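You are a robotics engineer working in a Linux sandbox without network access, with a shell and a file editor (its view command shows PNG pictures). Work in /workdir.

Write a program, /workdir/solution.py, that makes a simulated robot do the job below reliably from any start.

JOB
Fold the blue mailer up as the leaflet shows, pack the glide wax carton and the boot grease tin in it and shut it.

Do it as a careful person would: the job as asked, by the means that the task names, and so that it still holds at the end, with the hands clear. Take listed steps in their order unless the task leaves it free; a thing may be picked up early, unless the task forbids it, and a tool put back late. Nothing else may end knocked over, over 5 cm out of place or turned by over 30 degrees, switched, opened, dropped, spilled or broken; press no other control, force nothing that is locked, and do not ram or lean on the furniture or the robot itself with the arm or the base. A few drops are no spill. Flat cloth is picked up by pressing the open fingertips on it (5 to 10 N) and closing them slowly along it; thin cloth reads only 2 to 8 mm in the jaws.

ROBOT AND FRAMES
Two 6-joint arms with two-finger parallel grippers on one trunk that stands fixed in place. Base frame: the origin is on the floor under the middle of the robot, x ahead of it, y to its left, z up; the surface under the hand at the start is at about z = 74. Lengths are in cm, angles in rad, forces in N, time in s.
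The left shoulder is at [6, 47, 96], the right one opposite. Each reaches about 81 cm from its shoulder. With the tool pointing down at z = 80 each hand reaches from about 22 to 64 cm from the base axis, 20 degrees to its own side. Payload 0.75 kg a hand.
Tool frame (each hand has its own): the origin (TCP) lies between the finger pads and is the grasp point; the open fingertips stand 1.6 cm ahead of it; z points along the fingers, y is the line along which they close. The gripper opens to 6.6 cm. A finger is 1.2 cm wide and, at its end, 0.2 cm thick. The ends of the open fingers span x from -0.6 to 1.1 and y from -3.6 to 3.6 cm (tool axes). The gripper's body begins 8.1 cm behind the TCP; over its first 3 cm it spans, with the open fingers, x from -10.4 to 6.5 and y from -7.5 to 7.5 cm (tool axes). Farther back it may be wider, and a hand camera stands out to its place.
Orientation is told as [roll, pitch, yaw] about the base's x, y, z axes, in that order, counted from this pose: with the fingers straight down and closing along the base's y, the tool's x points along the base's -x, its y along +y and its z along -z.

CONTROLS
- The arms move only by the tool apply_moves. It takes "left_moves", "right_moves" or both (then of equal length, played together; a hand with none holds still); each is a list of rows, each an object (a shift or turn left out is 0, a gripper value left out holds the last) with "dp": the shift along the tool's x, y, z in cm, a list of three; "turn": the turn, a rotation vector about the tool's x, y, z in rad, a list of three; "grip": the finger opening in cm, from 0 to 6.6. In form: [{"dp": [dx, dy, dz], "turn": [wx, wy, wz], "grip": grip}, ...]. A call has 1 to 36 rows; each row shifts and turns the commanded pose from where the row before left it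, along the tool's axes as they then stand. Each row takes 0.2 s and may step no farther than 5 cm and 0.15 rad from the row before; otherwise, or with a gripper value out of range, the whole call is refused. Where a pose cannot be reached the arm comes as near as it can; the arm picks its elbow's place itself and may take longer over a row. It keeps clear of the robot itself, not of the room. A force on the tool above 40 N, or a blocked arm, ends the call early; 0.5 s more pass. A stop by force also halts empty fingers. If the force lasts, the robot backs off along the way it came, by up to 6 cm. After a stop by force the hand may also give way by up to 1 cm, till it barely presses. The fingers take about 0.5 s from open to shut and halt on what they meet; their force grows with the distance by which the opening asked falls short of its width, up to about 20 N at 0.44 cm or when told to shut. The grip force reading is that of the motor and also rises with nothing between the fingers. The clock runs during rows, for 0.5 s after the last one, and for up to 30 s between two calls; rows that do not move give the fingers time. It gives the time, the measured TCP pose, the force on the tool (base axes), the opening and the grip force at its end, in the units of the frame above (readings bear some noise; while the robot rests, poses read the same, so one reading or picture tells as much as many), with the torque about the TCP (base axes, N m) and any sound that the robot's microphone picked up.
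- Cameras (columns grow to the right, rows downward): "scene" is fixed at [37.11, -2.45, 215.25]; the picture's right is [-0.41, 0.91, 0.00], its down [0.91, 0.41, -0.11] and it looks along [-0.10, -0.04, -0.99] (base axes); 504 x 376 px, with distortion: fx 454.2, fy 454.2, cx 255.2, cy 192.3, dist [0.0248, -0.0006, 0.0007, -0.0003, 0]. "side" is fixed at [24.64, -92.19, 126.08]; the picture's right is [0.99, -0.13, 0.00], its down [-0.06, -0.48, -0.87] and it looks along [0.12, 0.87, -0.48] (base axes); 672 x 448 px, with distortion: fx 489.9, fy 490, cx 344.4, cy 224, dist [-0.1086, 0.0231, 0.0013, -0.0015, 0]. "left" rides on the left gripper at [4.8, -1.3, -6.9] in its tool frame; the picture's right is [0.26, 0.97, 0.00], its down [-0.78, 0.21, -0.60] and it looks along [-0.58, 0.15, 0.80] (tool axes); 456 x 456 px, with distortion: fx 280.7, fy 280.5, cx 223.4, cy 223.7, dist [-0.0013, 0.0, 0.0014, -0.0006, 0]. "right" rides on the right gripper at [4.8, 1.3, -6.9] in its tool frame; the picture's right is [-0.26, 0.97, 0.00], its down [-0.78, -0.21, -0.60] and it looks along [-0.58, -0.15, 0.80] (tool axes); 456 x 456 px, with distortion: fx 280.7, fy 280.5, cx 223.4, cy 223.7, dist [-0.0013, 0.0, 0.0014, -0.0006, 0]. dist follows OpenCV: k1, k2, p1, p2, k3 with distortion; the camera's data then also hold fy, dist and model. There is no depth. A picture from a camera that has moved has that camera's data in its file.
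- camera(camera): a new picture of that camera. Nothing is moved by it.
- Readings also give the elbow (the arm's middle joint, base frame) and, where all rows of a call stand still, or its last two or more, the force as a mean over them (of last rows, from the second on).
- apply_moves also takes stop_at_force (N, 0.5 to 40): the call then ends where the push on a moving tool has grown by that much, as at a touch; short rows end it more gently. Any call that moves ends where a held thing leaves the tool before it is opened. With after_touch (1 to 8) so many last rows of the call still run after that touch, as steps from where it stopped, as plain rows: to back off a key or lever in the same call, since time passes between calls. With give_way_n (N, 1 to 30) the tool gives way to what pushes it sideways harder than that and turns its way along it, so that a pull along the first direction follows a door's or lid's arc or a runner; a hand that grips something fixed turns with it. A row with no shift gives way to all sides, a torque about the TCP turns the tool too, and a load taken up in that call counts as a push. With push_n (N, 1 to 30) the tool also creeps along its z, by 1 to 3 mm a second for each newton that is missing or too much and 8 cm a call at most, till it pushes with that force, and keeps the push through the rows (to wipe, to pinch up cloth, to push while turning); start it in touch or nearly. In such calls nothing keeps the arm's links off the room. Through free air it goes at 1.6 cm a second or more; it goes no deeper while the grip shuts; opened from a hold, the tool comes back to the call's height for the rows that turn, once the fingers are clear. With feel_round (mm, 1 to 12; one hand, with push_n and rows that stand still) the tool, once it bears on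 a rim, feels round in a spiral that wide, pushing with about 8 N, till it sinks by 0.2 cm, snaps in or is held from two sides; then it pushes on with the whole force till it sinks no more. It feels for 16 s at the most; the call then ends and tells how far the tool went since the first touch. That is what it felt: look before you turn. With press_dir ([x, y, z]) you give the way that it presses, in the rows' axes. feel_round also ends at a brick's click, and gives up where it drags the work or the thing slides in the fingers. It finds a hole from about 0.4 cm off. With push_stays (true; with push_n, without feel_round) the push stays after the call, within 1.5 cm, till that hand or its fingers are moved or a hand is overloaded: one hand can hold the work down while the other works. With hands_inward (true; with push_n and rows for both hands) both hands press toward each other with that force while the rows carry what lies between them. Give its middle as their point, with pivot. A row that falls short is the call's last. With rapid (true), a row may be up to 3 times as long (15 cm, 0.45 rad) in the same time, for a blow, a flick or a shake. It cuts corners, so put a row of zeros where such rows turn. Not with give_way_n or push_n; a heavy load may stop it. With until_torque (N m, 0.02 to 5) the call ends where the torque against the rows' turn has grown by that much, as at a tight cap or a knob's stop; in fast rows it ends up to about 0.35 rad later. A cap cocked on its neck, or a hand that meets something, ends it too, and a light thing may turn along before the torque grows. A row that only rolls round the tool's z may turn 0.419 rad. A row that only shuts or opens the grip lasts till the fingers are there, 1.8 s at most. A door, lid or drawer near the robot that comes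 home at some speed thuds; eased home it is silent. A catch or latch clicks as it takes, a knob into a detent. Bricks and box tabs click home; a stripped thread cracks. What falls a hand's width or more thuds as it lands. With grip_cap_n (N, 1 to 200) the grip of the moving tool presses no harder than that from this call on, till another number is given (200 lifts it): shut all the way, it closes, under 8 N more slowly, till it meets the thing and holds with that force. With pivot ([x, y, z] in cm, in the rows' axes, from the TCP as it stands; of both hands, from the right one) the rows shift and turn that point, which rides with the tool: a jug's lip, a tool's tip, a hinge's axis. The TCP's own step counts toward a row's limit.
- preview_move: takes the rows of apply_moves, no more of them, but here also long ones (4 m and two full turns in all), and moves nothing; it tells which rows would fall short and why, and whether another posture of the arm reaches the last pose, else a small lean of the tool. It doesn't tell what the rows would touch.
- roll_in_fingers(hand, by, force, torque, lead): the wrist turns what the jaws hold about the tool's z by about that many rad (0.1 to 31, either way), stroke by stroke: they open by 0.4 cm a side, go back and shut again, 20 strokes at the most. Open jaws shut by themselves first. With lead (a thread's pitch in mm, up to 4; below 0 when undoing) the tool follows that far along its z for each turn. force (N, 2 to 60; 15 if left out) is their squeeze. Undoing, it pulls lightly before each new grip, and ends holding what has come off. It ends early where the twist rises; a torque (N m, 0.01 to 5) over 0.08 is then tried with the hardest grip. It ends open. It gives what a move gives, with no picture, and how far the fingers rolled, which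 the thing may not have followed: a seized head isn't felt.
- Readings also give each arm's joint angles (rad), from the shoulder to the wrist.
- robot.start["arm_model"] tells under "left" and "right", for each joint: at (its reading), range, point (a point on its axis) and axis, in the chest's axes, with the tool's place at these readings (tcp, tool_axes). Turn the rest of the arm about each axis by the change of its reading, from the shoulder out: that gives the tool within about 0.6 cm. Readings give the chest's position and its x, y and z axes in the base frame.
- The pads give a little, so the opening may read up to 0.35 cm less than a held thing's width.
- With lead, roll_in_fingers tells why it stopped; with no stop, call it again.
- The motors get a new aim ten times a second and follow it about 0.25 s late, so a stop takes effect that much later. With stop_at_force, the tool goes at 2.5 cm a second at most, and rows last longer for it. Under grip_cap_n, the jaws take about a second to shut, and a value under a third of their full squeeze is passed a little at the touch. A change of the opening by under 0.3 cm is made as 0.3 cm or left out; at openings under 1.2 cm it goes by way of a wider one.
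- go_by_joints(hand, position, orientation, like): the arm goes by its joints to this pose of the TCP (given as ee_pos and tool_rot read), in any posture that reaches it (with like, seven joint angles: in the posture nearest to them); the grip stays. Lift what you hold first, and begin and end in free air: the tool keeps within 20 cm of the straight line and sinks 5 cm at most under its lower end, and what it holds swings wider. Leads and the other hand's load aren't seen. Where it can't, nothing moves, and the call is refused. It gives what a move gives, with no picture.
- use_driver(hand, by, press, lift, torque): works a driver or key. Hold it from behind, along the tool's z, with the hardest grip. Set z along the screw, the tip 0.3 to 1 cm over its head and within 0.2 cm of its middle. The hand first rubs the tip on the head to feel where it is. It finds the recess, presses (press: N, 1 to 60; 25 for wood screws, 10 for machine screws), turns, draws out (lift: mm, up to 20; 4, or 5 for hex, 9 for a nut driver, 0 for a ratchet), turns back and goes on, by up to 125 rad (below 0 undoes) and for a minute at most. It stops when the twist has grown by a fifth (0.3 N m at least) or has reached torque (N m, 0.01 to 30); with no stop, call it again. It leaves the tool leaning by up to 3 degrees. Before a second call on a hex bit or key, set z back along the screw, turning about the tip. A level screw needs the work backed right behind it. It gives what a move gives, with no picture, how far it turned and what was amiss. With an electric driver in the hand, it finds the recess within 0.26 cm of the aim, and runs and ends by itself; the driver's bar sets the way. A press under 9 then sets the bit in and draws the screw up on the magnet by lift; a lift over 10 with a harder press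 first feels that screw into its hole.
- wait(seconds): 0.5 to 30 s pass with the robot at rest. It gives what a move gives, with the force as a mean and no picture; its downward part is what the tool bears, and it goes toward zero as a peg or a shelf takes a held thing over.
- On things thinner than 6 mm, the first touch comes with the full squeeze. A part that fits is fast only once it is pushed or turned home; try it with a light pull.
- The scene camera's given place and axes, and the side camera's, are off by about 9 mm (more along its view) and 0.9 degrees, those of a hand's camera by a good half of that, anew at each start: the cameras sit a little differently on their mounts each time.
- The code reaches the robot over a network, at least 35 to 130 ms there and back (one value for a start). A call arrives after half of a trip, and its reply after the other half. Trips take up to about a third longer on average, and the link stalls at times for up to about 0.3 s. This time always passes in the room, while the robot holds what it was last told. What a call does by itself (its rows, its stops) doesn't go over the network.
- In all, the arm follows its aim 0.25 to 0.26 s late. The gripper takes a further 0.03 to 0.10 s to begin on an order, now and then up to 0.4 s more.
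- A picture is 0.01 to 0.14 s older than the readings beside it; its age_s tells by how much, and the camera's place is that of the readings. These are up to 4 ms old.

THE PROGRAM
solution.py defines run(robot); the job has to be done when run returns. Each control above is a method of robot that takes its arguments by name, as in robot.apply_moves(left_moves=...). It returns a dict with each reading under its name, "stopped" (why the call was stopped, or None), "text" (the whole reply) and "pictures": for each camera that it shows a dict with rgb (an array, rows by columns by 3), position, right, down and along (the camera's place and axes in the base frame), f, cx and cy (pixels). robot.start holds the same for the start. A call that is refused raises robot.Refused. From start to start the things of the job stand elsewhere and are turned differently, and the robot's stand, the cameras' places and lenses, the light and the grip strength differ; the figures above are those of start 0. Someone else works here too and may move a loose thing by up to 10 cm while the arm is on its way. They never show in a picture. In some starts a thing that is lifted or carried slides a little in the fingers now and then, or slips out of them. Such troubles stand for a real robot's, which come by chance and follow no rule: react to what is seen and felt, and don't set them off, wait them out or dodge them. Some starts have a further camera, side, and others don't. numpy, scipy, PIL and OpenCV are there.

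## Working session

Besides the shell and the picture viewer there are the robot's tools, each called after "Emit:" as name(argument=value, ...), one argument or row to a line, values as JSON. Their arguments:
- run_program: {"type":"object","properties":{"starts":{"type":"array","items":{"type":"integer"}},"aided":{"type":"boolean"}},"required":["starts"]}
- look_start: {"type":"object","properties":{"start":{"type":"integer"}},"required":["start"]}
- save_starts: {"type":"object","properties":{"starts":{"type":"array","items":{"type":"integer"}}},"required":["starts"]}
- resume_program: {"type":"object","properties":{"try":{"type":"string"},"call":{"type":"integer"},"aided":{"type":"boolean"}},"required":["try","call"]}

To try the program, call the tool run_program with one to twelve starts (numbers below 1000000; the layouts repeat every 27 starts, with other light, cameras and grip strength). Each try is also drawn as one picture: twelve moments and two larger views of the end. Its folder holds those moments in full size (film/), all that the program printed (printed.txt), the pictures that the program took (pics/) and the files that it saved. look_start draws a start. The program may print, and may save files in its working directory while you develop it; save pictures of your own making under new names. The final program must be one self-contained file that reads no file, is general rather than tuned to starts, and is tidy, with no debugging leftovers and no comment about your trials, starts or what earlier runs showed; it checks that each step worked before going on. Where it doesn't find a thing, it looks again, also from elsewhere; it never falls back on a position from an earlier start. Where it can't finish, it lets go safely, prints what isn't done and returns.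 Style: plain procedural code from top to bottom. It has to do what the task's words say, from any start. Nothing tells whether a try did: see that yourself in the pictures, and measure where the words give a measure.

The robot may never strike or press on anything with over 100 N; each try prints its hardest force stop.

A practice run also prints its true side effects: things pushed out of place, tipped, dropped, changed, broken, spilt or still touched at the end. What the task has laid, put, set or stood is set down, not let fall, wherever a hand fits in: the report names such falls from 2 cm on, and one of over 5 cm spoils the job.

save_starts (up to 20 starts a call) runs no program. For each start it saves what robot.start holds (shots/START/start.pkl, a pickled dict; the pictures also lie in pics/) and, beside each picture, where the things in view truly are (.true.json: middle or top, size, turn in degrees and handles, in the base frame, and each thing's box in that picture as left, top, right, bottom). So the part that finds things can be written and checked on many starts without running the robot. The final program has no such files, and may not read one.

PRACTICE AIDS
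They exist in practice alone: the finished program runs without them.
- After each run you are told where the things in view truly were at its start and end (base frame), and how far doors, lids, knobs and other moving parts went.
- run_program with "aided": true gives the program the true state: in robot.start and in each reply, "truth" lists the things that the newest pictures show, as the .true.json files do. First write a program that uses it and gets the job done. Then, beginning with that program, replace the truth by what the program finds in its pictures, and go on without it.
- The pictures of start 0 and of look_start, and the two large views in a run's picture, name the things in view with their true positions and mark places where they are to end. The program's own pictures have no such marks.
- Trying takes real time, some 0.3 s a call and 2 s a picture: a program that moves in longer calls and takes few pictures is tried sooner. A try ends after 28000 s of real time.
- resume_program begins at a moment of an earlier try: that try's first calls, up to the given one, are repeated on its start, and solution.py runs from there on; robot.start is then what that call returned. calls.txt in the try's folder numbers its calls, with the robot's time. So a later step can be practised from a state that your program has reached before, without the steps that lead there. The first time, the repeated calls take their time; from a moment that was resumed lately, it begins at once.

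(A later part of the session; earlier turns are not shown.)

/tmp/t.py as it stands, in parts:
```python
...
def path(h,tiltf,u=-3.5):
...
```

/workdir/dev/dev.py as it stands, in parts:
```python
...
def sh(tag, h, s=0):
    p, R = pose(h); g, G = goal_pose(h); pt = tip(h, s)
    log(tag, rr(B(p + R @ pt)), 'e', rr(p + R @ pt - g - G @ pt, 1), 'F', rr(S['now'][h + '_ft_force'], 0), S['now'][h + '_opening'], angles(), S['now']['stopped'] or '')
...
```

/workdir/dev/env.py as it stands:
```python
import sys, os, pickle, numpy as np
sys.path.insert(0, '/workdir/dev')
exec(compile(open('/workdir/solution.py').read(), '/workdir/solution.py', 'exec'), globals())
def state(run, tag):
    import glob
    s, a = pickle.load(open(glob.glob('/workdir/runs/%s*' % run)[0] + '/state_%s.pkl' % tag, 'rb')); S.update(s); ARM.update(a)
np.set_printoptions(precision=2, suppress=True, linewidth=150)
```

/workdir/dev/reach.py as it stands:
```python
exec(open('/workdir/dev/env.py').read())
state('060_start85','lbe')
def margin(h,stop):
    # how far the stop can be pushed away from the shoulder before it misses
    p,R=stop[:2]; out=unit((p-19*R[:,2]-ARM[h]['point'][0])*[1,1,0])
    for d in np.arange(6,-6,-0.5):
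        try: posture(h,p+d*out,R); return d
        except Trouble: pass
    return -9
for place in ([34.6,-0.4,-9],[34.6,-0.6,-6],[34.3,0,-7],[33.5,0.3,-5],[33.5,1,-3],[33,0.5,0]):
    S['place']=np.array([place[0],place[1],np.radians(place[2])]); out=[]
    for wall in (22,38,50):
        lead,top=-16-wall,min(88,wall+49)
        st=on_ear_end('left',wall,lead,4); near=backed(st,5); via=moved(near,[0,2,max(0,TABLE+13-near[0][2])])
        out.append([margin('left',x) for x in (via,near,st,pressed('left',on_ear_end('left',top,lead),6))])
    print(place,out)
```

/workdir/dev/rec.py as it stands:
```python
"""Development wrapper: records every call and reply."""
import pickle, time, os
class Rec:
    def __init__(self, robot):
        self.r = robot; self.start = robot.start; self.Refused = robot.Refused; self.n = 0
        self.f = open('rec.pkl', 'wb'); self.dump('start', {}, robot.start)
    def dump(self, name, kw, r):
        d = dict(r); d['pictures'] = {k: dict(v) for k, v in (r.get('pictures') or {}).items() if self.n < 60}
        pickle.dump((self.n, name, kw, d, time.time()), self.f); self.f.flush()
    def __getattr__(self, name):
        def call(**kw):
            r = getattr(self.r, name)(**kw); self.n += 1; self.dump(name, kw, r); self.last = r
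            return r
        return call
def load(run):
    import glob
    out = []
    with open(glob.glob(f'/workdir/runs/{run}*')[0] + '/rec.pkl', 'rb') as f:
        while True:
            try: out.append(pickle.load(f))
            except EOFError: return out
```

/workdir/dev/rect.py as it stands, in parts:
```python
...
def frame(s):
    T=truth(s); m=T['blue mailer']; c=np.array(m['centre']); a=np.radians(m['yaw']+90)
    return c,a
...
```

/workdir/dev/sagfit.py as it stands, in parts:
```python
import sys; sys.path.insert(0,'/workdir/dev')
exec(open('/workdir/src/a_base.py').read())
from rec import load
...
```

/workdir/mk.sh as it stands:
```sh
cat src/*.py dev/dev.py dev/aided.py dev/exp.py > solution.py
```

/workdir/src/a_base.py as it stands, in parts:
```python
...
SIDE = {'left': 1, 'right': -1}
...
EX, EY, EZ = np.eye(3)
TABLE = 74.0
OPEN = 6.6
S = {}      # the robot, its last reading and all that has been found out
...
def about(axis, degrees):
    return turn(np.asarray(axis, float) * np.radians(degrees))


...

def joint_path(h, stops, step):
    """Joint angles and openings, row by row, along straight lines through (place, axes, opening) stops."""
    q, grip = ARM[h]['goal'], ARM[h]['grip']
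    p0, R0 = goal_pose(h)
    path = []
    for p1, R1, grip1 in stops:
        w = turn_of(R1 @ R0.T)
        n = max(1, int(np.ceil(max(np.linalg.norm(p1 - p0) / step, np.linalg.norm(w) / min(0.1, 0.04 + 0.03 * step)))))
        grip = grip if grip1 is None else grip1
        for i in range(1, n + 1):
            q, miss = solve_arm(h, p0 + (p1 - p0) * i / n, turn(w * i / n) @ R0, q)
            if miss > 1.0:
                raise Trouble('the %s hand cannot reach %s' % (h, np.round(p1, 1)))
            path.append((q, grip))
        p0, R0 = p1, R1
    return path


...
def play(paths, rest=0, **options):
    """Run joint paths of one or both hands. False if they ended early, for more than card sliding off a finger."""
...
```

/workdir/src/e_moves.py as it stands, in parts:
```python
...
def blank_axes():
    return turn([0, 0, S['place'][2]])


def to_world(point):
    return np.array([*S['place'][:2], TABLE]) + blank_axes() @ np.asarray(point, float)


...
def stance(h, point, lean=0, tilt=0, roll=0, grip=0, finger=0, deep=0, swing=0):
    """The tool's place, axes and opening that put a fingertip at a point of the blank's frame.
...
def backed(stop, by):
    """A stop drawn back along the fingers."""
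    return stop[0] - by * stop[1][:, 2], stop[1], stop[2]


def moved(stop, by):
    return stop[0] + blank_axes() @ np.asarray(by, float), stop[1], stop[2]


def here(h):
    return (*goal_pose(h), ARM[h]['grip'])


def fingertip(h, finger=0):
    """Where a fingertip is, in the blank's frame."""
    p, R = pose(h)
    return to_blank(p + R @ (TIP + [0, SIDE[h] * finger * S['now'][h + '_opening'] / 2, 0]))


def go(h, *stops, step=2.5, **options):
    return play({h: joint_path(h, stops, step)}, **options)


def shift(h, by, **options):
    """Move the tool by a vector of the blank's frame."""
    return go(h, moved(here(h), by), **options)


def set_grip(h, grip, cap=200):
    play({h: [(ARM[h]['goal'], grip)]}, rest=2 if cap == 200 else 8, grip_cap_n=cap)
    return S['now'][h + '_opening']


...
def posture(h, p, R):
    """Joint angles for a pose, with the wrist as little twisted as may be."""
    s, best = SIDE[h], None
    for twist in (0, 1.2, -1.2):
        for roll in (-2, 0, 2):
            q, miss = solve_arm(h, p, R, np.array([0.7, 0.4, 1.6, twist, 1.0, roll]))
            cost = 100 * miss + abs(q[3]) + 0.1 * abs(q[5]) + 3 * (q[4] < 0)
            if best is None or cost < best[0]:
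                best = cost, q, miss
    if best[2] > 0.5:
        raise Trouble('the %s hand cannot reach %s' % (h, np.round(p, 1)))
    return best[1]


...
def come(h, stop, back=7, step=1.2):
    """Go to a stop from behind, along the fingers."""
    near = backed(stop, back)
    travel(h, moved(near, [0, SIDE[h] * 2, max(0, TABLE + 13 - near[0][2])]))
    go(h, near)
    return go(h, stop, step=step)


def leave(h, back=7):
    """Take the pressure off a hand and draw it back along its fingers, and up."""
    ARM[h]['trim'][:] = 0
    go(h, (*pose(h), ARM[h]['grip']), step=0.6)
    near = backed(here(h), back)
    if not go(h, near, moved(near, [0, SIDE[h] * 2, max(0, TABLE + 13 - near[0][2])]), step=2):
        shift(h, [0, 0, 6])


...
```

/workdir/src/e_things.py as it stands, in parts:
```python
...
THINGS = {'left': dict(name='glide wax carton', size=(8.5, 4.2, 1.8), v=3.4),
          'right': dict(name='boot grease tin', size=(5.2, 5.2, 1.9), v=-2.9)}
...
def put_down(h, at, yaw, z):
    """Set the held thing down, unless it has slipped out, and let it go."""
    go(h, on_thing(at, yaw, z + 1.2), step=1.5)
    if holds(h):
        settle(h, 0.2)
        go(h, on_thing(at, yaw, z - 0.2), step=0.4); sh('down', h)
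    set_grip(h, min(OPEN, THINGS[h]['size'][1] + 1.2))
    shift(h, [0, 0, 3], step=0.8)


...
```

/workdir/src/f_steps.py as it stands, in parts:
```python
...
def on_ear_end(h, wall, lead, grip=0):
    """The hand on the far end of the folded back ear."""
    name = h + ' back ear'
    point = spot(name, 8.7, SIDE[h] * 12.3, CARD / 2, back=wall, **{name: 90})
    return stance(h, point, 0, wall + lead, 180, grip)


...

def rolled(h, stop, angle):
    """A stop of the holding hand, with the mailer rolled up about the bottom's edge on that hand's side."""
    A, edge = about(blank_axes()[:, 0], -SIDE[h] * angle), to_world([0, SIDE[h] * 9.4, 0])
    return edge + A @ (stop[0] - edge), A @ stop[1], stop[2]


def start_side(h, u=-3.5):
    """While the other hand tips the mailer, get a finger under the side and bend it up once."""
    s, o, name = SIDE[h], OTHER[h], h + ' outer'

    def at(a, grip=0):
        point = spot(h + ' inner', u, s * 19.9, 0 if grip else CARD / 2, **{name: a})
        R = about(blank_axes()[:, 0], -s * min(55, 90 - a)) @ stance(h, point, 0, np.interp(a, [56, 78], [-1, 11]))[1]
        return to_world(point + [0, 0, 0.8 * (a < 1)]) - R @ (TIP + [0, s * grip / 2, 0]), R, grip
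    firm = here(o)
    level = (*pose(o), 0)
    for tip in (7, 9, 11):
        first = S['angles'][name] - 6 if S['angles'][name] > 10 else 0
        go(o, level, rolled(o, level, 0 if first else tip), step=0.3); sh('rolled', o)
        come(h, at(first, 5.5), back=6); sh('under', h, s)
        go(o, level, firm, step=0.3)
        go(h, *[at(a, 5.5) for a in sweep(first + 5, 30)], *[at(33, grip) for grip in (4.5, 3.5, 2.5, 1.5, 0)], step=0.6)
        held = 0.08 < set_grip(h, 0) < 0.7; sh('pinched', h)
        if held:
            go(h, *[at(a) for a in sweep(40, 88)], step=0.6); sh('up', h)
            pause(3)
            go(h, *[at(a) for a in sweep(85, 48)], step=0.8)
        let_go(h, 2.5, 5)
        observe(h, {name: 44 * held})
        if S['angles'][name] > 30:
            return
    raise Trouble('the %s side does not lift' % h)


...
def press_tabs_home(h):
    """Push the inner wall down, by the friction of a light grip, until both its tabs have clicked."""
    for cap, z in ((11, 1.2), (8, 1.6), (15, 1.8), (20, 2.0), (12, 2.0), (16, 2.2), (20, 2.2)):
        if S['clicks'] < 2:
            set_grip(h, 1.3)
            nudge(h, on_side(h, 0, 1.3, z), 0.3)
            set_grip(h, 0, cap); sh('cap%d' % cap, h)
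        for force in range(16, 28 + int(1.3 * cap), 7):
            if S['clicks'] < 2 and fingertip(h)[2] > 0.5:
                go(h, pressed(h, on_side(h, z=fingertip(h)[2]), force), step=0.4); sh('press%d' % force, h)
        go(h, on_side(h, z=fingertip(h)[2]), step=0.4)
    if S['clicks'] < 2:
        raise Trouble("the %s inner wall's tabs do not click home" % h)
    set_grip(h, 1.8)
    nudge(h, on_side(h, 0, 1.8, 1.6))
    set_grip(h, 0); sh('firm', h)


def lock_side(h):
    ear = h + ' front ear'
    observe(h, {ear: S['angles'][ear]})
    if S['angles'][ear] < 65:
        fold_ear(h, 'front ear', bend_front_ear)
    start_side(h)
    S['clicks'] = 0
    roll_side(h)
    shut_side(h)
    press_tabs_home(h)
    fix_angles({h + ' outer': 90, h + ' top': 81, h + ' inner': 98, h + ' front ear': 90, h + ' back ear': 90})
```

```bash
cd /workdir && grep -n -B6 -A4 "STOP" runs/060_start89/log.txt | cut -c1-170 | tail -24; python3 dev/calls.py 060_start89 1 2 M | head -3; cat dev/calls.py
```

```text
114-508 obs l M33.2,-0.7,4 ag=406/27 d=-0.1,0.1,0.2  | F=90 B=90 lfe=90 lbe=90 low=90 lwt=81 liw=98 rfe=90 rbe=90 row=90 rwt=81 riw=98
115-513 inbox l [0,0] 34 [33.3,2.7,75.2]
116-518 find r [43.8,-30] 16 [43.9,-29.7,74.9]
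117-521 see r [44,-30.3] 13 [43.9,-29.7,74.9]
118-530 picked [8.6,-30.02,0.7] e [-0,0.2,0.1] F [5,3,-1] 5.05 M[33.1,-0.5],4 B=90 F=89? lbe=90 lfe=90? liw=98 llw=1 low=90 lwt=82 rbe=90 rfe=90 riw=96 row=90 rwt=83 
119-537 down [0.75,-2.97,1.01] e [0.2,-0.1,0.3] F [-1,-2,8] 5.05 M[33.1,-0.5],4 B=90 F=89 lbe=90 lfe=90 liw=98 llw=1? low=90 lwt=82? rbe=90 rfe=90 riw=96 row=90 rwt=83 
120:538   STOP stopped in row 1 (right hand): the force on the tool passed its limit at 40 N (the readings are from after the stop); the commanded pose is now the measure
121-545 obs r M33.4,-0.8,4 ag=381/22 d=0,-0.1,0.1  | F=90 B=90 lfe=90 lbe=90 low=90 lwt=81 liw=98 rfe=90 rbe=90 row=90 rwt=81 riw=98
122-550 inbox r [0,0] 22 [34,-3,75.2]
123-551 SAVED pack_things t 1068
124-551 == fold_lid
1 t4 l19 tip[33.2,32.9,92.7] z[0.01,-0.03,-1.0] g6.60 F[8,-4,1.0] M=[33.9,-4.4,74.1],-108,t0 
2 t8 r17 tip[33.6,-33.8,92.5] z[0.04,-0.04,-1.0] g6.60 F[9,5,0.0] M=[33.9,-4.4,74.1],-108,t0 
# calls.py run first last : tool pose in the base frame and truth per call
exec(open('/workdir/dev/env.py').read())
from rec import load
R=load(sys.argv[1]); state(sys.argv[1],'get_ready'); names=sys.argv[4].split(',') if len(sys.argv)>4 else []
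for n,name,kw,d,t in R[int(sys.argv[2]):int(sys.argv[3])+1]:
    if name!='apply_moves': continue
    S['now']=d; out='%d t%.0f'%(n,d['t'])
    for h in HANDS:
        if h+'_moves' in kw:
            p,A=pose(h); out+=' %s%d tip%s z%s g%.2f F%s'%(h[0],len(kw[h+'_moves']),rr(p+A@TIP,1),rr(A[:,2],2),d[h+'_opening'],rr(d[h+'_ft_force'],0))
    for x in d.get('truth') or []:
        k=SHORT.get(x['name'].replace('blue mailer ','')) or ''.join(w[0] for w in x['name'].replace('blue mailer ','').split())
        if k in names: out+=' %s=%s'%(k,round(x['now']) if 'now' in x else '%s,%d,t%d'%(x['centre'],x['yaw'],x['tilt']))
    print(out.replace(', ',',').replace('.0,',','),(d['stopped'] or '')[:50])
```

```bash
cd /workdir && python3 - <<'E'
def sub(p,*pairs):
    s=open(p).read()
    for a,b in pairs:
        assert s.count(a)==1,(p,a,s.count(a))
        s=s.replace(a,b)
    open(p,'w').write(s)
sub('src/a_base.py',
 ("def joint_path(h, stops, step):\n    \"\"\"Joint angles and openings, row by row, along straight lines through (place, axes, opening) stops.\"\"\"",
  "def joint_path(h, stops, step, slack=1.0):\n    \"\"\"Joint angles and openings, row by row, along straight lines through (place, axes, opening) stops.\"\"\""),
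 ("if miss > 1.0:","if miss > slack:"))
sub('src/e_moves.py',
 ("def go(h, *stops, step=2.5, **options):\n    return play({h: joint_path(h, stops, step)}, **options)",
  "def go(h, *stops, step=2.5, slack=1.0, **options):\n    return play({h: joint_path(h, stops, step, slack)}, **options)"),
 ("if best[2] > 0.5:","if best[2] > 2:"),
 ("    go(h, near)\n    return go(h, stop, step=step)","    go(h, near, slack=2.5)\n    go(h, backed(stop, 1), step=step, slack=2.5) if False else None\n    return go(h, stop, step=step)"),
 ("""    if not go(h, near, moved(near, [0, SIDE[h] * 2, max(0, TABLE + 13 - near[0][2])]), step=2):
        shift(h, [0, 0, 6])""","""    if not go(h, near, moved(near, [0, SIDE[h] * 2, max(0, TABLE + 13 - near[0][2])]), step=2, slack=back):
        shift(h, [0, 0, 6], slack=6)"""))
E
sed -n '/^def come/,/^def let_go/p' src/e_moves.py
```

```text
def come(h, stop, back=7, step=1.2):
    """Go to a stop from behind, along the fingers."""
    near = backed(stop, back)
    travel(h, moved(near, [0, SIDE[h] * 2, max(0, TABLE + 13 - near[0][2])]))
    go(h, near, slack=2.5)
    go(h, backed(stop, 1), step=step, slack=2.5) if False else None
    return go(h, stop, step=step)


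def leave(h, back=7):
    """Take the pressure off a hand and draw it back along its fingers, and up."""
    ARM[h]['trim'][:] = 0
    go(h, (*pose(h), ARM[h]['grip']), step=0.6)
    near = backed(here(h), back)
    if not go(h, near, moved(near, [0, SIDE[h] * 2, max(0, TABLE + 13 - near[0][2])]), step=2, slack=back):
        shift(h, [0, 0, 6], slack=6)


def let_go(h, grip=2.5, back=6):
```

```bash
cd /workdir && cat > dev/sub.py <<'E'
def sub(p,*pairs):
    s=open(p).read()
    for a,b in pairs:
        assert s.count(a)==1,(p,a,s.count(a))
        s=s.replace(a,b)
    open(p,'w').write(s)
E
python3 - <<'E'
import sys; sys.path.insert(0,'/workdir/dev')
from sub import sub
sub('src/e_moves.py',("    go(h, backed(stop, 1), step=step, slack=2.5) if False else None\n",""),
 ('''def here(h):''','''def turned(stop, point, axis, degrees):
    """A stop turned about a line of the blank's frame."""
    A, pivot = about(blank_axes() @ axis, degrees), to_world(point)
    return pivot + A @ (stop[0] - pivot), A @ stop[1], stop[2]


def here(h):'''))
sub('src/f_steps.py',
 ("    return stance(h, point, 0, wall + lead, 180, grip)","    return stance(h, point, np.interp(wall, [25, 60], [5, 0]), wall + lead, 180, grip)"),
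 ('''def rolled(h, stop, angle):
    """A stop of the holding hand, with the mailer rolled up about the bottom's edge on that hand's side."""
    A, edge = about(blank_axes()[:, 0], -SIDE[h] * angle), to_world([0, SIDE[h] * 9.4, 0])
    return edge + A @ (stop[0] - edge), A @ stop[1], stop[2]


''',''),
 ("go(o, level, rolled(o, level, 0 if first else tip), step=0.3)","go(o, level, turned(level, [0, -s * 9.4, 0], EX, 0 if first else s * tip), step=0.3)"),
 ("fingertip(h)[2] > 0.5:","fingertip(h)[2] > 0.8:"),
 ("""    start_side(h)
    S['clicks'] = 0
""","""    start_side(h)
    if h == 'right':
        # The back wall, still held by its ear, must not lean in, or the inner wall rubs on it.
        go('left', turned(here('left'), [5.65, 0, 0], EY, np.clip(S['angles']['back'] - 86.5, -2, 4)), step=0.3); sh('eased', 'left')
    S['clicks'] = 0
"""))
sub('src/e_things.py',("set_grip(h, min(OPEN, THINGS[h]['size'][1] + 1.2))","set_grip(h, min(OPEN, THINGS[h]['size'][1] + 1.2), 11)"))
E
grep -n "rolled(" src/*.py; ./mk.sh; for k in 0 4 19; do python3 dev/fake.py start $k | grep -v "SAVED" | tr '\n' ';' | cut -c1-1500; echo; done; python3 dev/reach.py | sed 's/np.float64//g'
```

```text
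0 == get_ready;2 == clear_table;54 == raise_walls;127   near lrail/left back ear=-1.0 lrail/back=-1.0 lrail/lid=0.3;129   near lrail/left back ear=-0.5 lrail/back=-0.5 lrail/lid=-0.0;133 == fold_ears;136   near h:d405/rail=0.2;138   near h:d405/rail=0.4;144   near h:d405/cam=0.3;145   near h:d405/cam=0.3;146   near h:d405/cam=0.7;204 == lock_sides;225   near rrail/right inner=0.6;272   near lrail/left inner=0.6;294   near lcam/left wing=0.6;300 == pack_things;306   near ld405/plate=0.4;307   near ld405/plate=0.6;340 == fold_lid;362   near lrail/flap=0.5;385   near rrail/flap=0.5;408 == shut_mailer;412   near lrail/flap=-0.3 lrail/plate=0.5;;dry run ok;

0 == get_ready;2 == clear_table;31   near lcam/plate=0.6;32   near lcam/plate=0.4;33   near lcam/plate=0.4;34   near lcam/plate=0.4;35   near lcam/plate=0.4;43   near lcam/plate=0.1;45   near lcam/plate=0.4;54 == raise_walls;127   near lrail/left back ear=-1.0 lrail/back=-1.0 lrail/lid=0.3;129   near lrail/left back ear=-0.5 lrail/back=-0.5 lrail/lid=-0.0;133 == fold_ears;136   near h:d405/rail=0.2;138   near h:d405/rail=0.4;144   near h:d405/cam=0.3;145   near h:d405/cam=0.3;146   near h:d405/cam=0.7;204 == lock_sides;225   near rrail/right inner=0.6;272   near lrail/left inner=0.6;294   near lcam/left wing=0.6;300 == pack_things;306   near ld405/plate=0.4;307   near ld405/plate=0.6;340 == fold_lid;362   near lrail/flap=0.5;385   near rrail/flap=0.5;408 == shut_mailer;412   near lrail/flap=-0.3 lrail/plate=0.5;;dry run ok;

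0 == get_ready;2 == clear_table;54 == raise_walls;127   near lrail/left back ear=-1.0 lrail/back=-1.0 lrail/lid=0.3;129   near lrail/left back ear=-0.5 lrail/back=-0.5 lrail/lid=-0.0;133 == fold_ears;136   near h:d405/rail=0.2;138   near h:d405/rail=0.4;144   near h:d405/cam=0.3;145   near h:d405/cam=0.3;146   near h:d405/cam=0.7;204 == lock_sides;225   near rrail/right inner=0.6;272   near lrail/left inner=0.6;294   near lcam/left wing=0.6;300 == pack_things;306   near ld405/plate=0.4;307   near ld405/plate=0.6;340 == fold_lid;362   near lrail/flap=0.5;385   near rrail/flap=0.5;408 == shut_mailer;412   near lrail/flap=-0.3 lrail/plate=0.5;;dry run ok;

[34.6, -0.4, -9] [[(3.5), (1.0), (2.0), (6.0)], [(4.0), (3.0), (5.0), (6.0)], [(4.0), (3.0), (3.0), (6.0)]]
[34.6, -0.6, -6] [[(4.5), (3.5), (2.5), (6.0)], [(4.5), (3.5), (5.5), (6.0)], [(5.0), (3.5), (3.5), (6.0)]]
[34.3, 0, -7] [[(4.5), (3.5), (5.5), (6.0)], [(5.0), (4.0), (3.5), (6.0)], [(5.0), (4.0), (4.0), (6.0)]]
[33.5, 0.3, -5] [[(6.0), (5.0), (4.5), (6.0)], [(6.0), (5.0), (5.0), (6.0)], [(6.0), (5.5), (5.0), (6.0)]]
[33.5, 1, -3] [[(6.0), (6.0), (5.5), (6.0)], [(6.0), (6.0), (6.0), (6.0)], [(6.0), (5.0), (6.0), (6.0)]]
[33, 0.5, 0] [[(6.0), (5.5), (6.0), (6.0)], [(6.0), (6.0), (6.0), (6.0)], [(6.0), (6.0), (6.0), (6.0)]]
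```

Emit:
run_program(
  starts=[85,99,100,82,514,110,111,112,113,114,115,116],
  aided=true,
)

```text
start 85: the program ran to its end; ended at 1340 s after 667 calls; force stops 0; side effects: none; picture: runs/063_start85/film.png
truly, at the start (base frame, cm): blue mailer middle [28.8, -8.7, 74.1], turned -66.0 degrees; glide wax carton middle [42.4, 24.0, 74.9], turned 115.0 degrees; blue mailer inside top [29.2, -8.5, 74.3], turned -66.0 degrees; boot grease tin middle [39.6, -47.5, 74.9], turned 108.0 degrees; blue mailer right inner wall middle [36.6, -26.4, 74.1], turned to 0.0 degrees (shut 90.0, open 0.0); blue mailer right wall top middle [35.3, -23.3, 74.1], turned to 0.0 degrees (shut 90.0, open 0.0); blue mailer right outer wall middle [33.8, -20.1, 74.1], turned to -0.0 degrees (shut 90.0, open 0.0); blue mailer right front ear middle [25.5, -22.7, 74.1], turned to -0.0 degrees (shut 90.0, open 0.0); blue mailer right back ear middle [41.4, -15.7, 74.1], turned to 0.0 degrees (shut 90.0, open 0.0); blue mailer left back ear middle [32.1, 5.3, 74.1], turned to 0.0 degrees (shut 90.0, open 0.0); blue mailer left outer wall middle [23.7, 2.8, 74.1], turned to -0.0 degrees (shut 90.0, open 0.0); blue mailer left wall top middle [22.3, 5.9, 74.1], turned to 0.0 degrees (shut 90.0, open 0.0); blue mailer left inner wall middle [20.9, 9.1, 74.1], turned to 0.0 degrees (shut 90.0, open 0.0); blue mailer left lid wing middle [40.5, 8.0, 74.1], turned to 0.0 degrees (shut 90.0, open 0.0); blue mailer right lid wing middle [49.0, -11.2, 74.1], turned to 0.0 degrees (shut 90.0, open 0.0); blue mailer back wall middle [36.8, -5.1, 74.1], turned to -0.0 degrees (shut 90.0, open 0.0)
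truly, at the end (base frame, cm): blue mailer middle [35.4, 0.8, 74.1], turned -88.0 degrees; glide wax carton middle [35.3, 4.4, 75.2], turned 3.0 degrees; blue mailer inside top [35.8, 0.8, 74.3], turned -88.0 degrees; boot grease tin middle [35.7, -2.0, 75.2], turned -168.0 degrees; blue mailer left wall top middle [35.1, 9.8, 80.5], turned to 82.7 degrees (shut 90.0, open 0.0); blue mailer left outer wall middle [35.1, 10.1, 77.3], turned to 89.6 degrees (shut 90.0, open 0.0); blue mailer right wall top middle [35.6, -8.2, 80.5], turned to 85.9 degrees (shut 90.0, open 0.0); blue mailer left front ear middle [31.9, 9.7, 77.2], turned to 89.5 degrees (shut 90.0, open 0.0); blue mailer left inner wall middle [35.1, 9.4, 77.4], turned to 96.6 degrees (shut 90.0, open 0.0); blue mailer left back ear middle [38.2, 9.9, 77.1], turned to 89.5 degrees (shut 90.0, open 0.0); blue mailer left lid wing middle [35.2, 8.4, 78.0], turned to 103.2 degrees (shut 90.0, open 0.0); blue mailer right outer wall middle [35.7, -8.6, 77.3], turned to 89.6 degrees (shut 90.0, open 0.0); blue mailer right front ear middle [32.5, -8.3, 77.2], turned to 89.5 degrees (shut 90.0, open 0.0); blue mailer right inner wall middle [35.6, -7.9, 77.4], turned to 93.4 degrees (shut 90.0, open 0.0); blue mailer right back ear middle [38.7, -8.1, 77.1], turned to 89.5 degrees (shut 90.0, open 0.0); blue mailer right lid wing middle [35.7, -6.9, 78.0], turned to 103.2 degrees (shut 90.0, open 0.0)
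truly, parts that move: blue mailer right inner wall turns from 90 (shut) to 0 (open) degrees: 0 at the start, 0 to 99.3 on the way, 93.4 at the end; blue mailer right wall top turns from 90 (shut) to 0 (open) degrees: 0 at the start, 0 to 99.1 on the way, 85.9 at the end; blue mailer right outer wall turns from 90 (shut) to 0 (open) degrees: -0 at the start, -0.3 to 90.4 on the way, 89.6 at the end; blue mailer right front ear turns from 90 (shut) to 0 (open) degrees: -0 at the start, -14.3 to 142.8 on the way, 89.5 at the end; blue mailer right back ear turns from 90 (shut) to 0 (open) degrees: 0 at the start, 0 to 150.3 on the way, 89.5 at the end; blue mailer left back ear turns from 90 (shut) to 0 (open) degrees: 0 at the start, 0 to 153.7 on the way, 89.5 at the end; blue mailer left outer wall turns from 90 (shut) to 0 (open) degrees: -0 at the start, -0 to 90.4 on the way, 89.6 at the end; blue mailer left wall top turns from 90 (shut) to 0 (open) degrees: 0 at the start, 0 to 99.5 on the way, 82.7 at the end

start 99: the program ran to its end; ended at 1389 s after 709 calls; force stops 0; side effects: none; picture: runs/063_start99/film.png
truly, at the start (base frame, cm): blue mailer middle [30.6, 2.2, 74.1], turned -129.0 degrees; glide wax carton middle [27.4, 43.1, 74.9], turned 94.0 degrees; blue mailer inside top [30.9, 2.0, 74.3], turned -129.0 degrees; boot grease tin middle [49.5, -26.9, 74.9], turned 142.0 degrees; blue mailer right back ear middle [30.1, -12.2, 74.1], turned to 0.0 degrees (shut 90.0, open 0.0); blue mailer back wall middle [37.5, -3.3, 74.1], turned to -0.0 degrees (shut 90.0, open 0.0); blue mailer right lid wing middle [37.6, -17.0, 74.1], turned to 0.0 degrees (shut 90.0, open 0.0); blue mailer left inner wall middle [42.8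, 17.3, 74.1], turned to 0.0 degrees (shut 90.0, open 0.0); blue mailer lid middle [44.2, -8.7, 74.1], turned to -0.0 degrees (shut 90.0, open 0.0); blue mailer left wall top middle [40.6, 14.7, 74.1], turned to 0.0 degrees (shut 90.0, open 0.0); blue mailer right outer wall middle [22.8, -7.5, 74.1], turned to -0.0 degrees (shut 90.0, open 0.0); blue mailer left outer wall middle [38.4, 11.9, 74.1], turned to -0.0 degrees (shut 90.0, open 0.0); blue mailer left front ear middle [31.0, 16.6, 74.1], turned to -0.0 degrees (shut 90.0, open 0.0); blue mailer right wall top middle [20.6, -10.3, 74.1], turned to 0.0 degrees (shut 90.0, open 0.0); blue mailer right inner wall middle [18.4, -12.9, 74.1], turned to 0.0 degrees (shut 90.0, open 0.0); blue mailer tuck flap middle [50.6, -13.9, 74.1], turned to -0.0 degrees (shut 90.0, open 0.0)
truly, at the end (base frame, cm): blue mailer middle [36.1, 1.2, 74.1], turned -87.0 degrees; blue mailer inside top [36.5, 1.2, 74.3], turned -87.0 degrees; boot grease tin middle [36.5, -1.6, 75.2], turned 164.0 degrees; blue mailer left wall top middle [35.6, 10.2, 80.5], turned to 82.7 degrees (shut 90.0, open 0.0); blue mailer left outer wall middle [35.6, 10.6, 77.3], turned to 89.6 degrees (shut 90.0, open 0.0); blue mailer left front ear middle [32.4, 10.0, 77.2], turned to 89.5 degrees (shut 90.0, open 0.0); blue mailer left inner wall middle [35.6, 9.9, 77.4], turned to 96.6 degrees (shut 90.0, open 0.0); blue mailer left back ear middle [38.7, 10.4, 77.1], turned to 89.5 degrees (shut 90.0, open 0.0); blue mailer right wall top middle [36.6, -7.8, 80.5], turned to 84.5 degrees (shut 90.0, open 0.0); blue mailer left lid wing middle [35.8, 8.9, 78.0], turned to 103.2 degrees (shut 90.0, open 0.0); blue mailer right outer wall middle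 [36.6, -8.1, 77.3], turned to 89.6 degrees (shut 90.0, open 0.0); blue mailer right inner wall middle [36.6, -7.4, 77.4], turned to 94.8 degrees (shut 90.0, open 0.0); blue mailer right back ear middle [39.7, -7.6, 77.1], turned to 89.5 degrees (shut 90.0, open 0.0); blue mailer right lid wing middle [36.6, -6.4, 78.0], turned to 103.2 degrees (shut 90.0, open 0.0); blue mailer lid middle [36.1, 1.2, 80.2], turned to 91.4 degrees (shut 90.0, open 0.0); blue mailer front wall middle [30.4, 0.9, 77.3], turned to 89.4 degrees (shut 90.0, open 0.0)
truly, parts that move: blue mailer right back ear turns from 90 (shut) to 0 (open) degrees: 0 at the start, 0 to 151.6 on the way, 89.5 at the end; blue mailer back wall turns from 90 (shut) to 0 (open) degrees: -0 at the start, -0 to 91.2 on the way, 91 at the end; blue mailer right lid wing turns from 90 (shut) to 0 (open) degrees: 0 at the start, 0 to 172 on the way, 103.2 at the end; blue mailer left inner wall turns from 90 (shut) to 0 (open) degrees: 0 at the start, -1 to 99.2 on the way, 96.6 at the end; blue mailer lid turns from 90 (shut) to 0 (open) degrees: -0 at the start, -1.4 to 91.4 on the way, 91.4 at the end; blue mailer left wall top turns from 90 (shut) to 0 (open) degrees: 0 at the start, -0.5 to 99.4 on the way, 82.7 at the end; blue mailer right outer wall turns from 90 (shut) to 0 (open) degrees: -0 at the start, -0 to 90.4 on the way, 89.6 at the end; blue mailer left outer wall turns from 90 (shut) to 0 (open) degrees: -0 at the start, -0 to 90.4 on the way, 89.6 at the end

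start 100: the program ran to its end; ended at 1428 s after 726 calls; force stops 0; side effects: none; picture: runs/063_start100/film.png
truly, at the start (base frame, cm): blue mailer middle [32.5, 4.2, 74.1], turned -120.0 degrees; glide wax carton middle [40.9, 38.0, 74.9], turned 163.0 degrees; blue mailer inside top [32.8, 4.0, 74.3], turned -120.0 degrees; boot grease tin middle [29.7, -31.4, 74.9], turned -167.0 degrees; blue mailer right back ear middle [34.2, -10.0, 74.1], turned to 0.0 degrees (shut 90.0, open 0.0); blue mailer right outer wall middle [26.2, -6.6, 74.1], turned to -0.0 degrees (shut 90.0, open 0.0); blue mailer back wall middle [40.1, -0.2, 74.1], turned to -0.0 degrees (shut 90.0, open 0.0); blue mailer right wall top middle [24.4, -9.6, 74.1], turned to 0.0 degrees (shut 90.0, open 0.0); blue mailer right lid wing middle [42.3, -13.7, 74.1], turned to 0.0 degrees (shut 90.0, open 0.0); blue mailer left inner wall middle [42.2, 21.0, 74.1], turned to 0.0 degrees (shut 90.0, open 0.0); blue mailer right inner wall middle [22.7, -12.5, 74.1], turned to 0.0 degrees (shut 90.0, open 0.0); blue mailer left wall top middle [40.5, 18.1, 74.1], turned to 0.0 degrees (shut 90.0, open 0.0); blue mailer lid middle [47.5, -4.5, 74.1], turned to -0.0 degrees (shut 90.0, open 0.0); blue mailer left outer wall middle [38.8, 15.0, 74.1], turned to -0.0 degrees (shut 90.0, open 0.0); blue mailer left front ear middle [30.8, 18.5, 74.1], turned to -0.0 degrees (shut 90.0, open 0.0); blue mailer right front ear middle [19.2, -1.3, 74.1], turned to -0.0 degrees (shut 90.0, open 0.0)
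truly, at the end (base frame, cm): blue mailer middle [35.4, 1.1, 74.1], turned -87.0 degrees; glide wax carton middle [35.3, 4.7, 75.2], turned 3.0 degrees; blue mailer inside top [35.8, 1.1, 74.3], turned -87.0 degrees; boot grease tin middle [35.7, -1.8, 75.2], turned -116.0 degrees; blue mailer left wall top middle [35.0, 10.1, 80.5], turned to 83.9 degrees (shut 90.0, open 0.0); blue mailer left outer wall middle [35.0, 10.4, 77.3], turned to 89.6 degrees (shut 90.0, open 0.0); blue mailer left front ear middle [31.8, 9.9, 77.2], turned to 89.5 degrees (shut 90.0, open 0.0); blue mailer left inner wall middle [35.0, 9.7, 77.4], turned to 95.4 degrees (shut 90.0, open 0.0); blue mailer left back ear middle [38.1, 10.2, 77.1], turned to 89.5 degrees (shut 90.0, open 0.0); blue mailer right wall top middle [35.8, -7.9, 80.5], turned to 84.9 degrees (shut 90.0, open 0.0); blue mailer left lid wing middle [35.1, 8.7, 78.0], turned to 103.2 degrees (shut 90.0, open 0.0); blue mailer right outer wall middle [35.8, -8.3, 77.3], turned to 89.6 degrees (shut 90.0, open 0.0); blue mailer right inner wall middle [35.7, -7.6, 77.4], turned to 94.4 degrees (shut 90.0, open 0.0); blue mailer right back ear middle [38.9, -7.8, 77.1], turned to 89.5 degrees (shut 90.0, open 0.0); blue mailer right lid wing middle [35.8, -6.6, 78.0], turned to 103.2 degrees (shut 90.0, open 0.0); blue mailer lid middle [35.4, 1.1, 80.2], turned to 91.4 degrees (shut 90.0, open 0.0)
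truly, parts that move: blue mailer right back ear turns from 90 (shut) to 0 (open) degrees: 0 at the start, 0 to 152.2 on the way, 89.5 at the end; blue mailer right outer wall turns from 90 (shut) to 0 (open) degrees: -0 at the start, -0.1 to 90.4 on the way, 89.6 at the end; blue mailer back wall turns from 90 (shut) to 0 (open) degrees: -0 at the start, -0 to 92.4 on the way, 91 at the end; blue mailer right wall top turns from 90 (shut) to 0 (open) degrees: 0 at the start, -0.1 to 98.4 on the way, 84.9 at the end; blue mailer right lid wing turns from 90 (shut) to 0 (open) degrees: 0 at the start, -1.5 to 172 on the way, 103.2 at the end; blue mailer left inner wall turns from 90 (shut) to 0 (open) degrees: 0 at the start, -1.3 to 98.8 on the way, 95.4 at the end; blue mailer right inner wall turns from 90 (shut) to 0 (open) degrees: 0 at the start, -1.1 to 99.3 on the way, 94.4 at the end; blue mailer left wall top turns from 90 (shut) to 0 (open) degrees: 0 at the start, -0.8 to 99.2 on the way, 83.9 at the end

start 82: the program ran to its end; ended at 1325 s after 682 calls; force stops 0; side effects: none; picture: runs/063_start82/film.png
truly, at the start (base frame, cm): blue mailer middle [28.4, 2.2, 74.1], turned -80.0 degrees; glide wax carton middle [54.6, 26.4, 74.9], turned 37.0 degrees; blue mailer inside top [28.8, 2.3, 74.3], turned -80.0 degrees; boot grease tin middle [40.0, -29.0, 74.9], turned -120.0 degrees; blue mailer right wall top middle [31.1, -13.6, 74.1], turned to 0.0 degrees (shut 90.0, open 0.0); blue mailer right inner wall middle [31.6, -17.0, 74.1], turned to 0.0 degrees (shut 90.0, open 0.0); blue mailer right outer wall middle [30.5, -10.1, 74.1], turned to -0.0 degrees (shut 90.0, open 0.0); blue mailer right back ear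 middle [38.9, -7.7, 74.1], turned to 0.0 degrees (shut 90.0, open 0.0); blue mailer right front ear middle [21.8, -10.6, 74.1], turned to -0.0 degrees (shut 90.0, open 0.0); blue mailer right lid wing middle [47.4, -5.3, 74.1], turned to 0.0 degrees (shut 90.0, open 0.0); blue mailer back wall middle [37.1, 3.6, 74.1], turned to -0.0 degrees (shut 90.0, open 0.0); blue mailer front wall middle [19.8, 0.7, 74.1], turned to 0.0 degrees (shut 90.0, open 0.0); blue mailer lid middle [45.6, 5.1, 74.1], turned to -0.0 degrees (shut 90.0, open 0.0); blue mailer left back ear middle [35.1, 15.0, 74.1], turned to 0.0 degrees (shut 90.0, open 0.0); blue mailer left outer wall middle [26.3, 14.5, 74.1], turned to -0.0 degrees (shut 90.0, open 0.0); blue mailer tuck flap middle [53.8, 6.4, 74.1], turned to -0.0 degrees (shut 90.0, open 0.0)
truly, at the end (base frame, cm): blue mailer middle [35.0, 0.9, 74.1], turned -86.0 degrees; glide wax carton middle [34.8, 4.4, 75.2], turned 5.0 degrees; blue mailer inside top [35.4, 1.0, 74.3], turned -86.0 degrees; boot grease tin middle [35.5, -1.7, 75.2], turned -67.0 degrees; blue mailer left wall top middle [34.4, 9.9, 80.5], turned to 82.7 degrees (shut 90.0, open 0.0); blue mailer left outer wall middle [34.4, 10.3, 77.3], turned to 89.6 degrees (shut 90.0, open 0.0); blue mailer right wall top middle [35.6, -8.1, 80.5], turned to 83.6 degrees (shut 90.0, open 0.0); blue mailer left inner wall middle [34.5, 9.6, 77.4], turned to 96.6 degrees (shut 90.0, open 0.0); blue mailer left back ear middle [37.5, 10.1, 77.1], turned to 89.5 degrees (shut 90.0, open 0.0); blue mailer left front ear middle [31.3, 9.7, 77.2], turned to 89.5 degrees (shut 90.0, open 0.0); blue mailer left lid wing middle [34.6, 8.6, 78.0], turned to 103.3 degrees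 (shut 90.0, open 0.0); blue mailer right outer wall middle [35.6, -8.4, 77.3], turned to 89.6 degrees (shut 90.0, open 0.0); blue mailer right front ear middle [32.4, -8.3, 77.2], turned to 89.5 degrees (shut 90.0, open 0.0); blue mailer right inner wall middle [35.6, -7.7, 77.4], turned to 95.7 degrees (shut 90.0, open 0.0); blue mailer right back ear middle [38.7, -7.9, 77.1], turned to 89.5 degrees (shut 90.0, open 0.0); blue mailer right lid wing middle [35.6, -6.7, 78.0], turned to 103.2 degrees (shut 90.0, open 0.0)
truly, parts that move: blue mailer right wall top turns from 90 (shut) to 0 (open) degrees: 0 at the start, 0 to 98.3 on the way, 83.6 at the end; blue mailer right inner wall turns from 90 (shut) to 0 (open) degrees: 0 at the start, -0.3 to 109.8 on the way, 95.7 at the end; blue mailer right outer wall turns from 90 (shut) to 0 (open) degrees: -0 at the start, -0.3 to 90.4 on the way, 89.6 at the end; blue mailer right back ear turns from 90 (shut) to 0 (open) degrees: 0 at the start, 0 to 151.4 on the way, 89.5 at the end; blue mailer right front ear turns from 90 (shut) to 0 (open) degrees: -0 at the start, -12.1 to 148.8 on the way, 89.5 at the end; blue mailer right lid wing turns from 90 (shut) to 0 (open) degrees: 0 at the start, 0 to 172 on the way, 103.2 at the end; blue mailer back wall turns from 90 (shut) to 0 (open) degrees: -0 at the start, -0 to 91.2 on the way, 91 at the end; blue mailer front wall turns from 90 (shut) to 0 (open) degrees: 0 at the start, 0 to 142.2 on the way, 89.4 at the end

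start 514: the program ran to its end; ended at 1400 s after 718 calls; force stops 0; side effects: none; picture: runs/063_start514/film.png
truly, at the start (base frame, cm): blue mailer middle [28.4, 2.2, 74.1], turned -80.0 degrees; glide wax carton middle [54.6, 26.4, 74.9], turned 37.0 degrees; blue mailer inside top [28.8, 2.3, 74.3], turned -80.0 degrees; boot grease tin middle [40.0, -29.0, 74.9], turned -120.0 degrees; blue mailer right outer wall middle [30.5, -10.1, 74.1], turned to -0.0 degrees (shut 90.0, open 0.0); blue mailer right wall top middle [31.1, -13.6, 74.1], turned to 0.0 degrees (shut 90.0, open 0.0); blue mailer right back ear middle [38.9, -7.7, 74.1], turned to 0.0 degrees (shut 90.0, open 0.0); blue mailer right inner wall middle [31.6, -17.0, 74.1], turned to 0.0 degrees (shut 90.0, open 0.0); blue mailer right front ear middle [21.8, -10.6, 74.1], turned to -0.0 degrees (shut 90.0, open 0.0); blue mailer right lid wing middle [47.4, -5.3, 74.1], turned to 0.0 degrees (shut 90.0, open 0.0); blue mailer back wall middle [37.1, 3.6, 74.1], turned to -0.0 degrees (shut 90.0, open 0.0); blue mailer front wall middle [19.8, 0.7, 74.1], turned to 0.0 degrees (shut 90.0, open 0.0); blue mailer lid middle [45.6, 5.1, 74.1], turned to -0.0 degrees (shut 90.0, open 0.0); blue mailer left back ear middle [35.1, 15.0, 74.1], turned to 0.0 degrees (shut 90.0, open 0.0); blue mailer left outer wall middle [26.3, 14.5, 74.1], turned to -0.0 degrees (shut 90.0, open 0.0); blue mailer tuck flap middle [53.8, 6.4, 74.1], turned to -0.0 degrees (shut 90.0, open 0.0)
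truly, at the end (base frame, cm): blue mailer middle [35.6, 0.6, 74.1], turned -87.0 degrees; glide wax carton middle [35.9, 4.1, 75.2], turned 3.0 degrees; blue mailer inside top [36.0, 0.7, 74.3], turned -87.0 degrees; boot grease tin middle [36.1, -2.3, 75.2], turned -70.0 degrees; blue mailer left wall top middle [35.2, 9.7, 80.5], turned to 82.1 degrees (shut 90.0, open 0.0); blue mailer right wall top middle [36.0, -8.4, 80.5], turned to 87.3 degrees (shut 90.0, open 0.0); blue mailer left outer wall middle [35.2, 10.0, 77.3], turned to 89.6 degrees (shut 90.0, open 0.0); blue mailer left front ear middle [32.1, 9.5, 77.2], turned to 89.5 degrees (shut 90.0, open 0.0); blue mailer left inner wall middle [35.3, 9.3, 77.4], turned to 97.2 degrees (shut 90.0, open 0.0); blue mailer left back ear middle [38.3, 9.8, 77.1], turned to 89.5 degrees (shut 90.0, open 0.0); blue mailer left lid wing middle [35.3, 8.3, 78.1], turned to 103.2 degrees (shut 90.0, open 0.0); blue mailer right outer wall middle [36.0, -8.7, 77.3], turned to 89.6 degrees (shut 90.0, open 0.0); blue mailer right front ear middle [32.8, -8.5, 77.2], turned to 89.5 degrees (shut 90.0, open 0.0); blue mailer right inner wall middle [36.0, -8.0, 77.4], turned to 92.0 degrees (shut 90.0, open 0.0); blue mailer right back ear middle [39.1, -8.2, 77.1], turned to 89.5 degrees (shut 90.0, open 0.0); blue mailer right lid wing middle [36.0, -7.0, 78.1], turned to 103.2 degrees (shut 90.0, open 0.0)
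truly, parts that move: blue mailer right outer wall turns from 90 (shut) to 0 (open) degrees: -0 at the start, -0 to 90.4 on the way, 89.6 at the end; blue mailer right wall top turns from 90 (shut) to 0 (open) degrees: 0 at the start, -0.2 to 98.2 on the way, 87.3 at the end; blue mailer right back ear turns from 90 (shut) to 0 (open) degrees: 0 at the start, 0 to 153 on the way, 89.5 at the end; blue mailer right inner wall turns from 90 (shut) to 0 (open) degrees: 0 at the start, -0.6 to 107.6 on the way, 92 at the end; blue mailer right front ear turns from 90 (shut) to 0 (open) degrees: -0 at the start, -14 to 145.2 on the way, 89.5 at the end; blue mailer right lid wing turns from 90 (shut) to 0 (open) degrees: 0 at the start, 0 to 172 on the way, 103.2 at the end; blue mailer back wall turns from 90 (shut) to 0 (open) degrees: -0 at the start, -0 to 91.1 on the way, 91 at the end; blue mailer front wall turns from 90 (shut) to 0 (open) degrees: 0 at the start, 0 to 143.1 on the way, 89.3 at the end

start 110: the program ran to its end; ended at 1394 s after 711 calls; force stops 0; side effects: none; picture: runs/063_start110/film.png
truly, at the start (base frame, cm): blue mailer middle [34.1, 10.9, 74.1], turned -52.0 degrees; glide wax carton middle [34.7, 43.2, 74.9], turned 89.0 degrees; blue mailer inside top [34.4, 11.2, 74.3], turned -52.0 degrees; boot grease tin middle [52.0, -23.3, 74.9], turned -71.0 degrees; blue mailer left lid wing middle [41.3, 30.0, 74.1], turned to 0.0 degrees (shut 90.0, open 0.0); blue mailer right front ear middle [34.5, -3.5, 74.1], turned to -0.0 degrees (shut 90.0, open 0.0); blue mailer front wall middle [27.2, 5.5, 74.1], turned to 0.0 degrees (shut 90.0, open 0.0); blue mailer tuck flap middle [54.3, 26.9, 74.1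], turned to -0.0 degrees (shut 90.0, open 0.0); blue mailer left back ear middle [33.8, 25.3, 74.1], turned to 0.0 degrees (shut 90.0, open 0.0); blue mailer lid middle [47.8, 21.8, 74.1], turned to -0.0 degrees (shut 90.0, open 0.0); blue mailer right outer wall middle [41.9, 1.1, 74.1], turned to -0.0 degrees (shut 90.0, open 0.0); blue mailer right wall top middle [44.0, -1.6, 74.1], turned to 0.0 degrees (shut 90.0, open 0.0); blue mailer right inner wall middle [46.2, -4.3, 74.1], turned to 0.0 degrees (shut 90.0, open 0.0); blue mailer back wall middle [41.0, 16.4, 74.1], turned to -0.0 degrees (shut 90.0, open 0.0); blue mailer left front ear middle [20.2, 14.6, 74.1], turned to -0.0 degrees (shut 90.0, open 0.0); blue mailer left wall top middle [24.2, 23.5, 74.1], turned to 0.0 degrees (shut 90.0, open 0.0)
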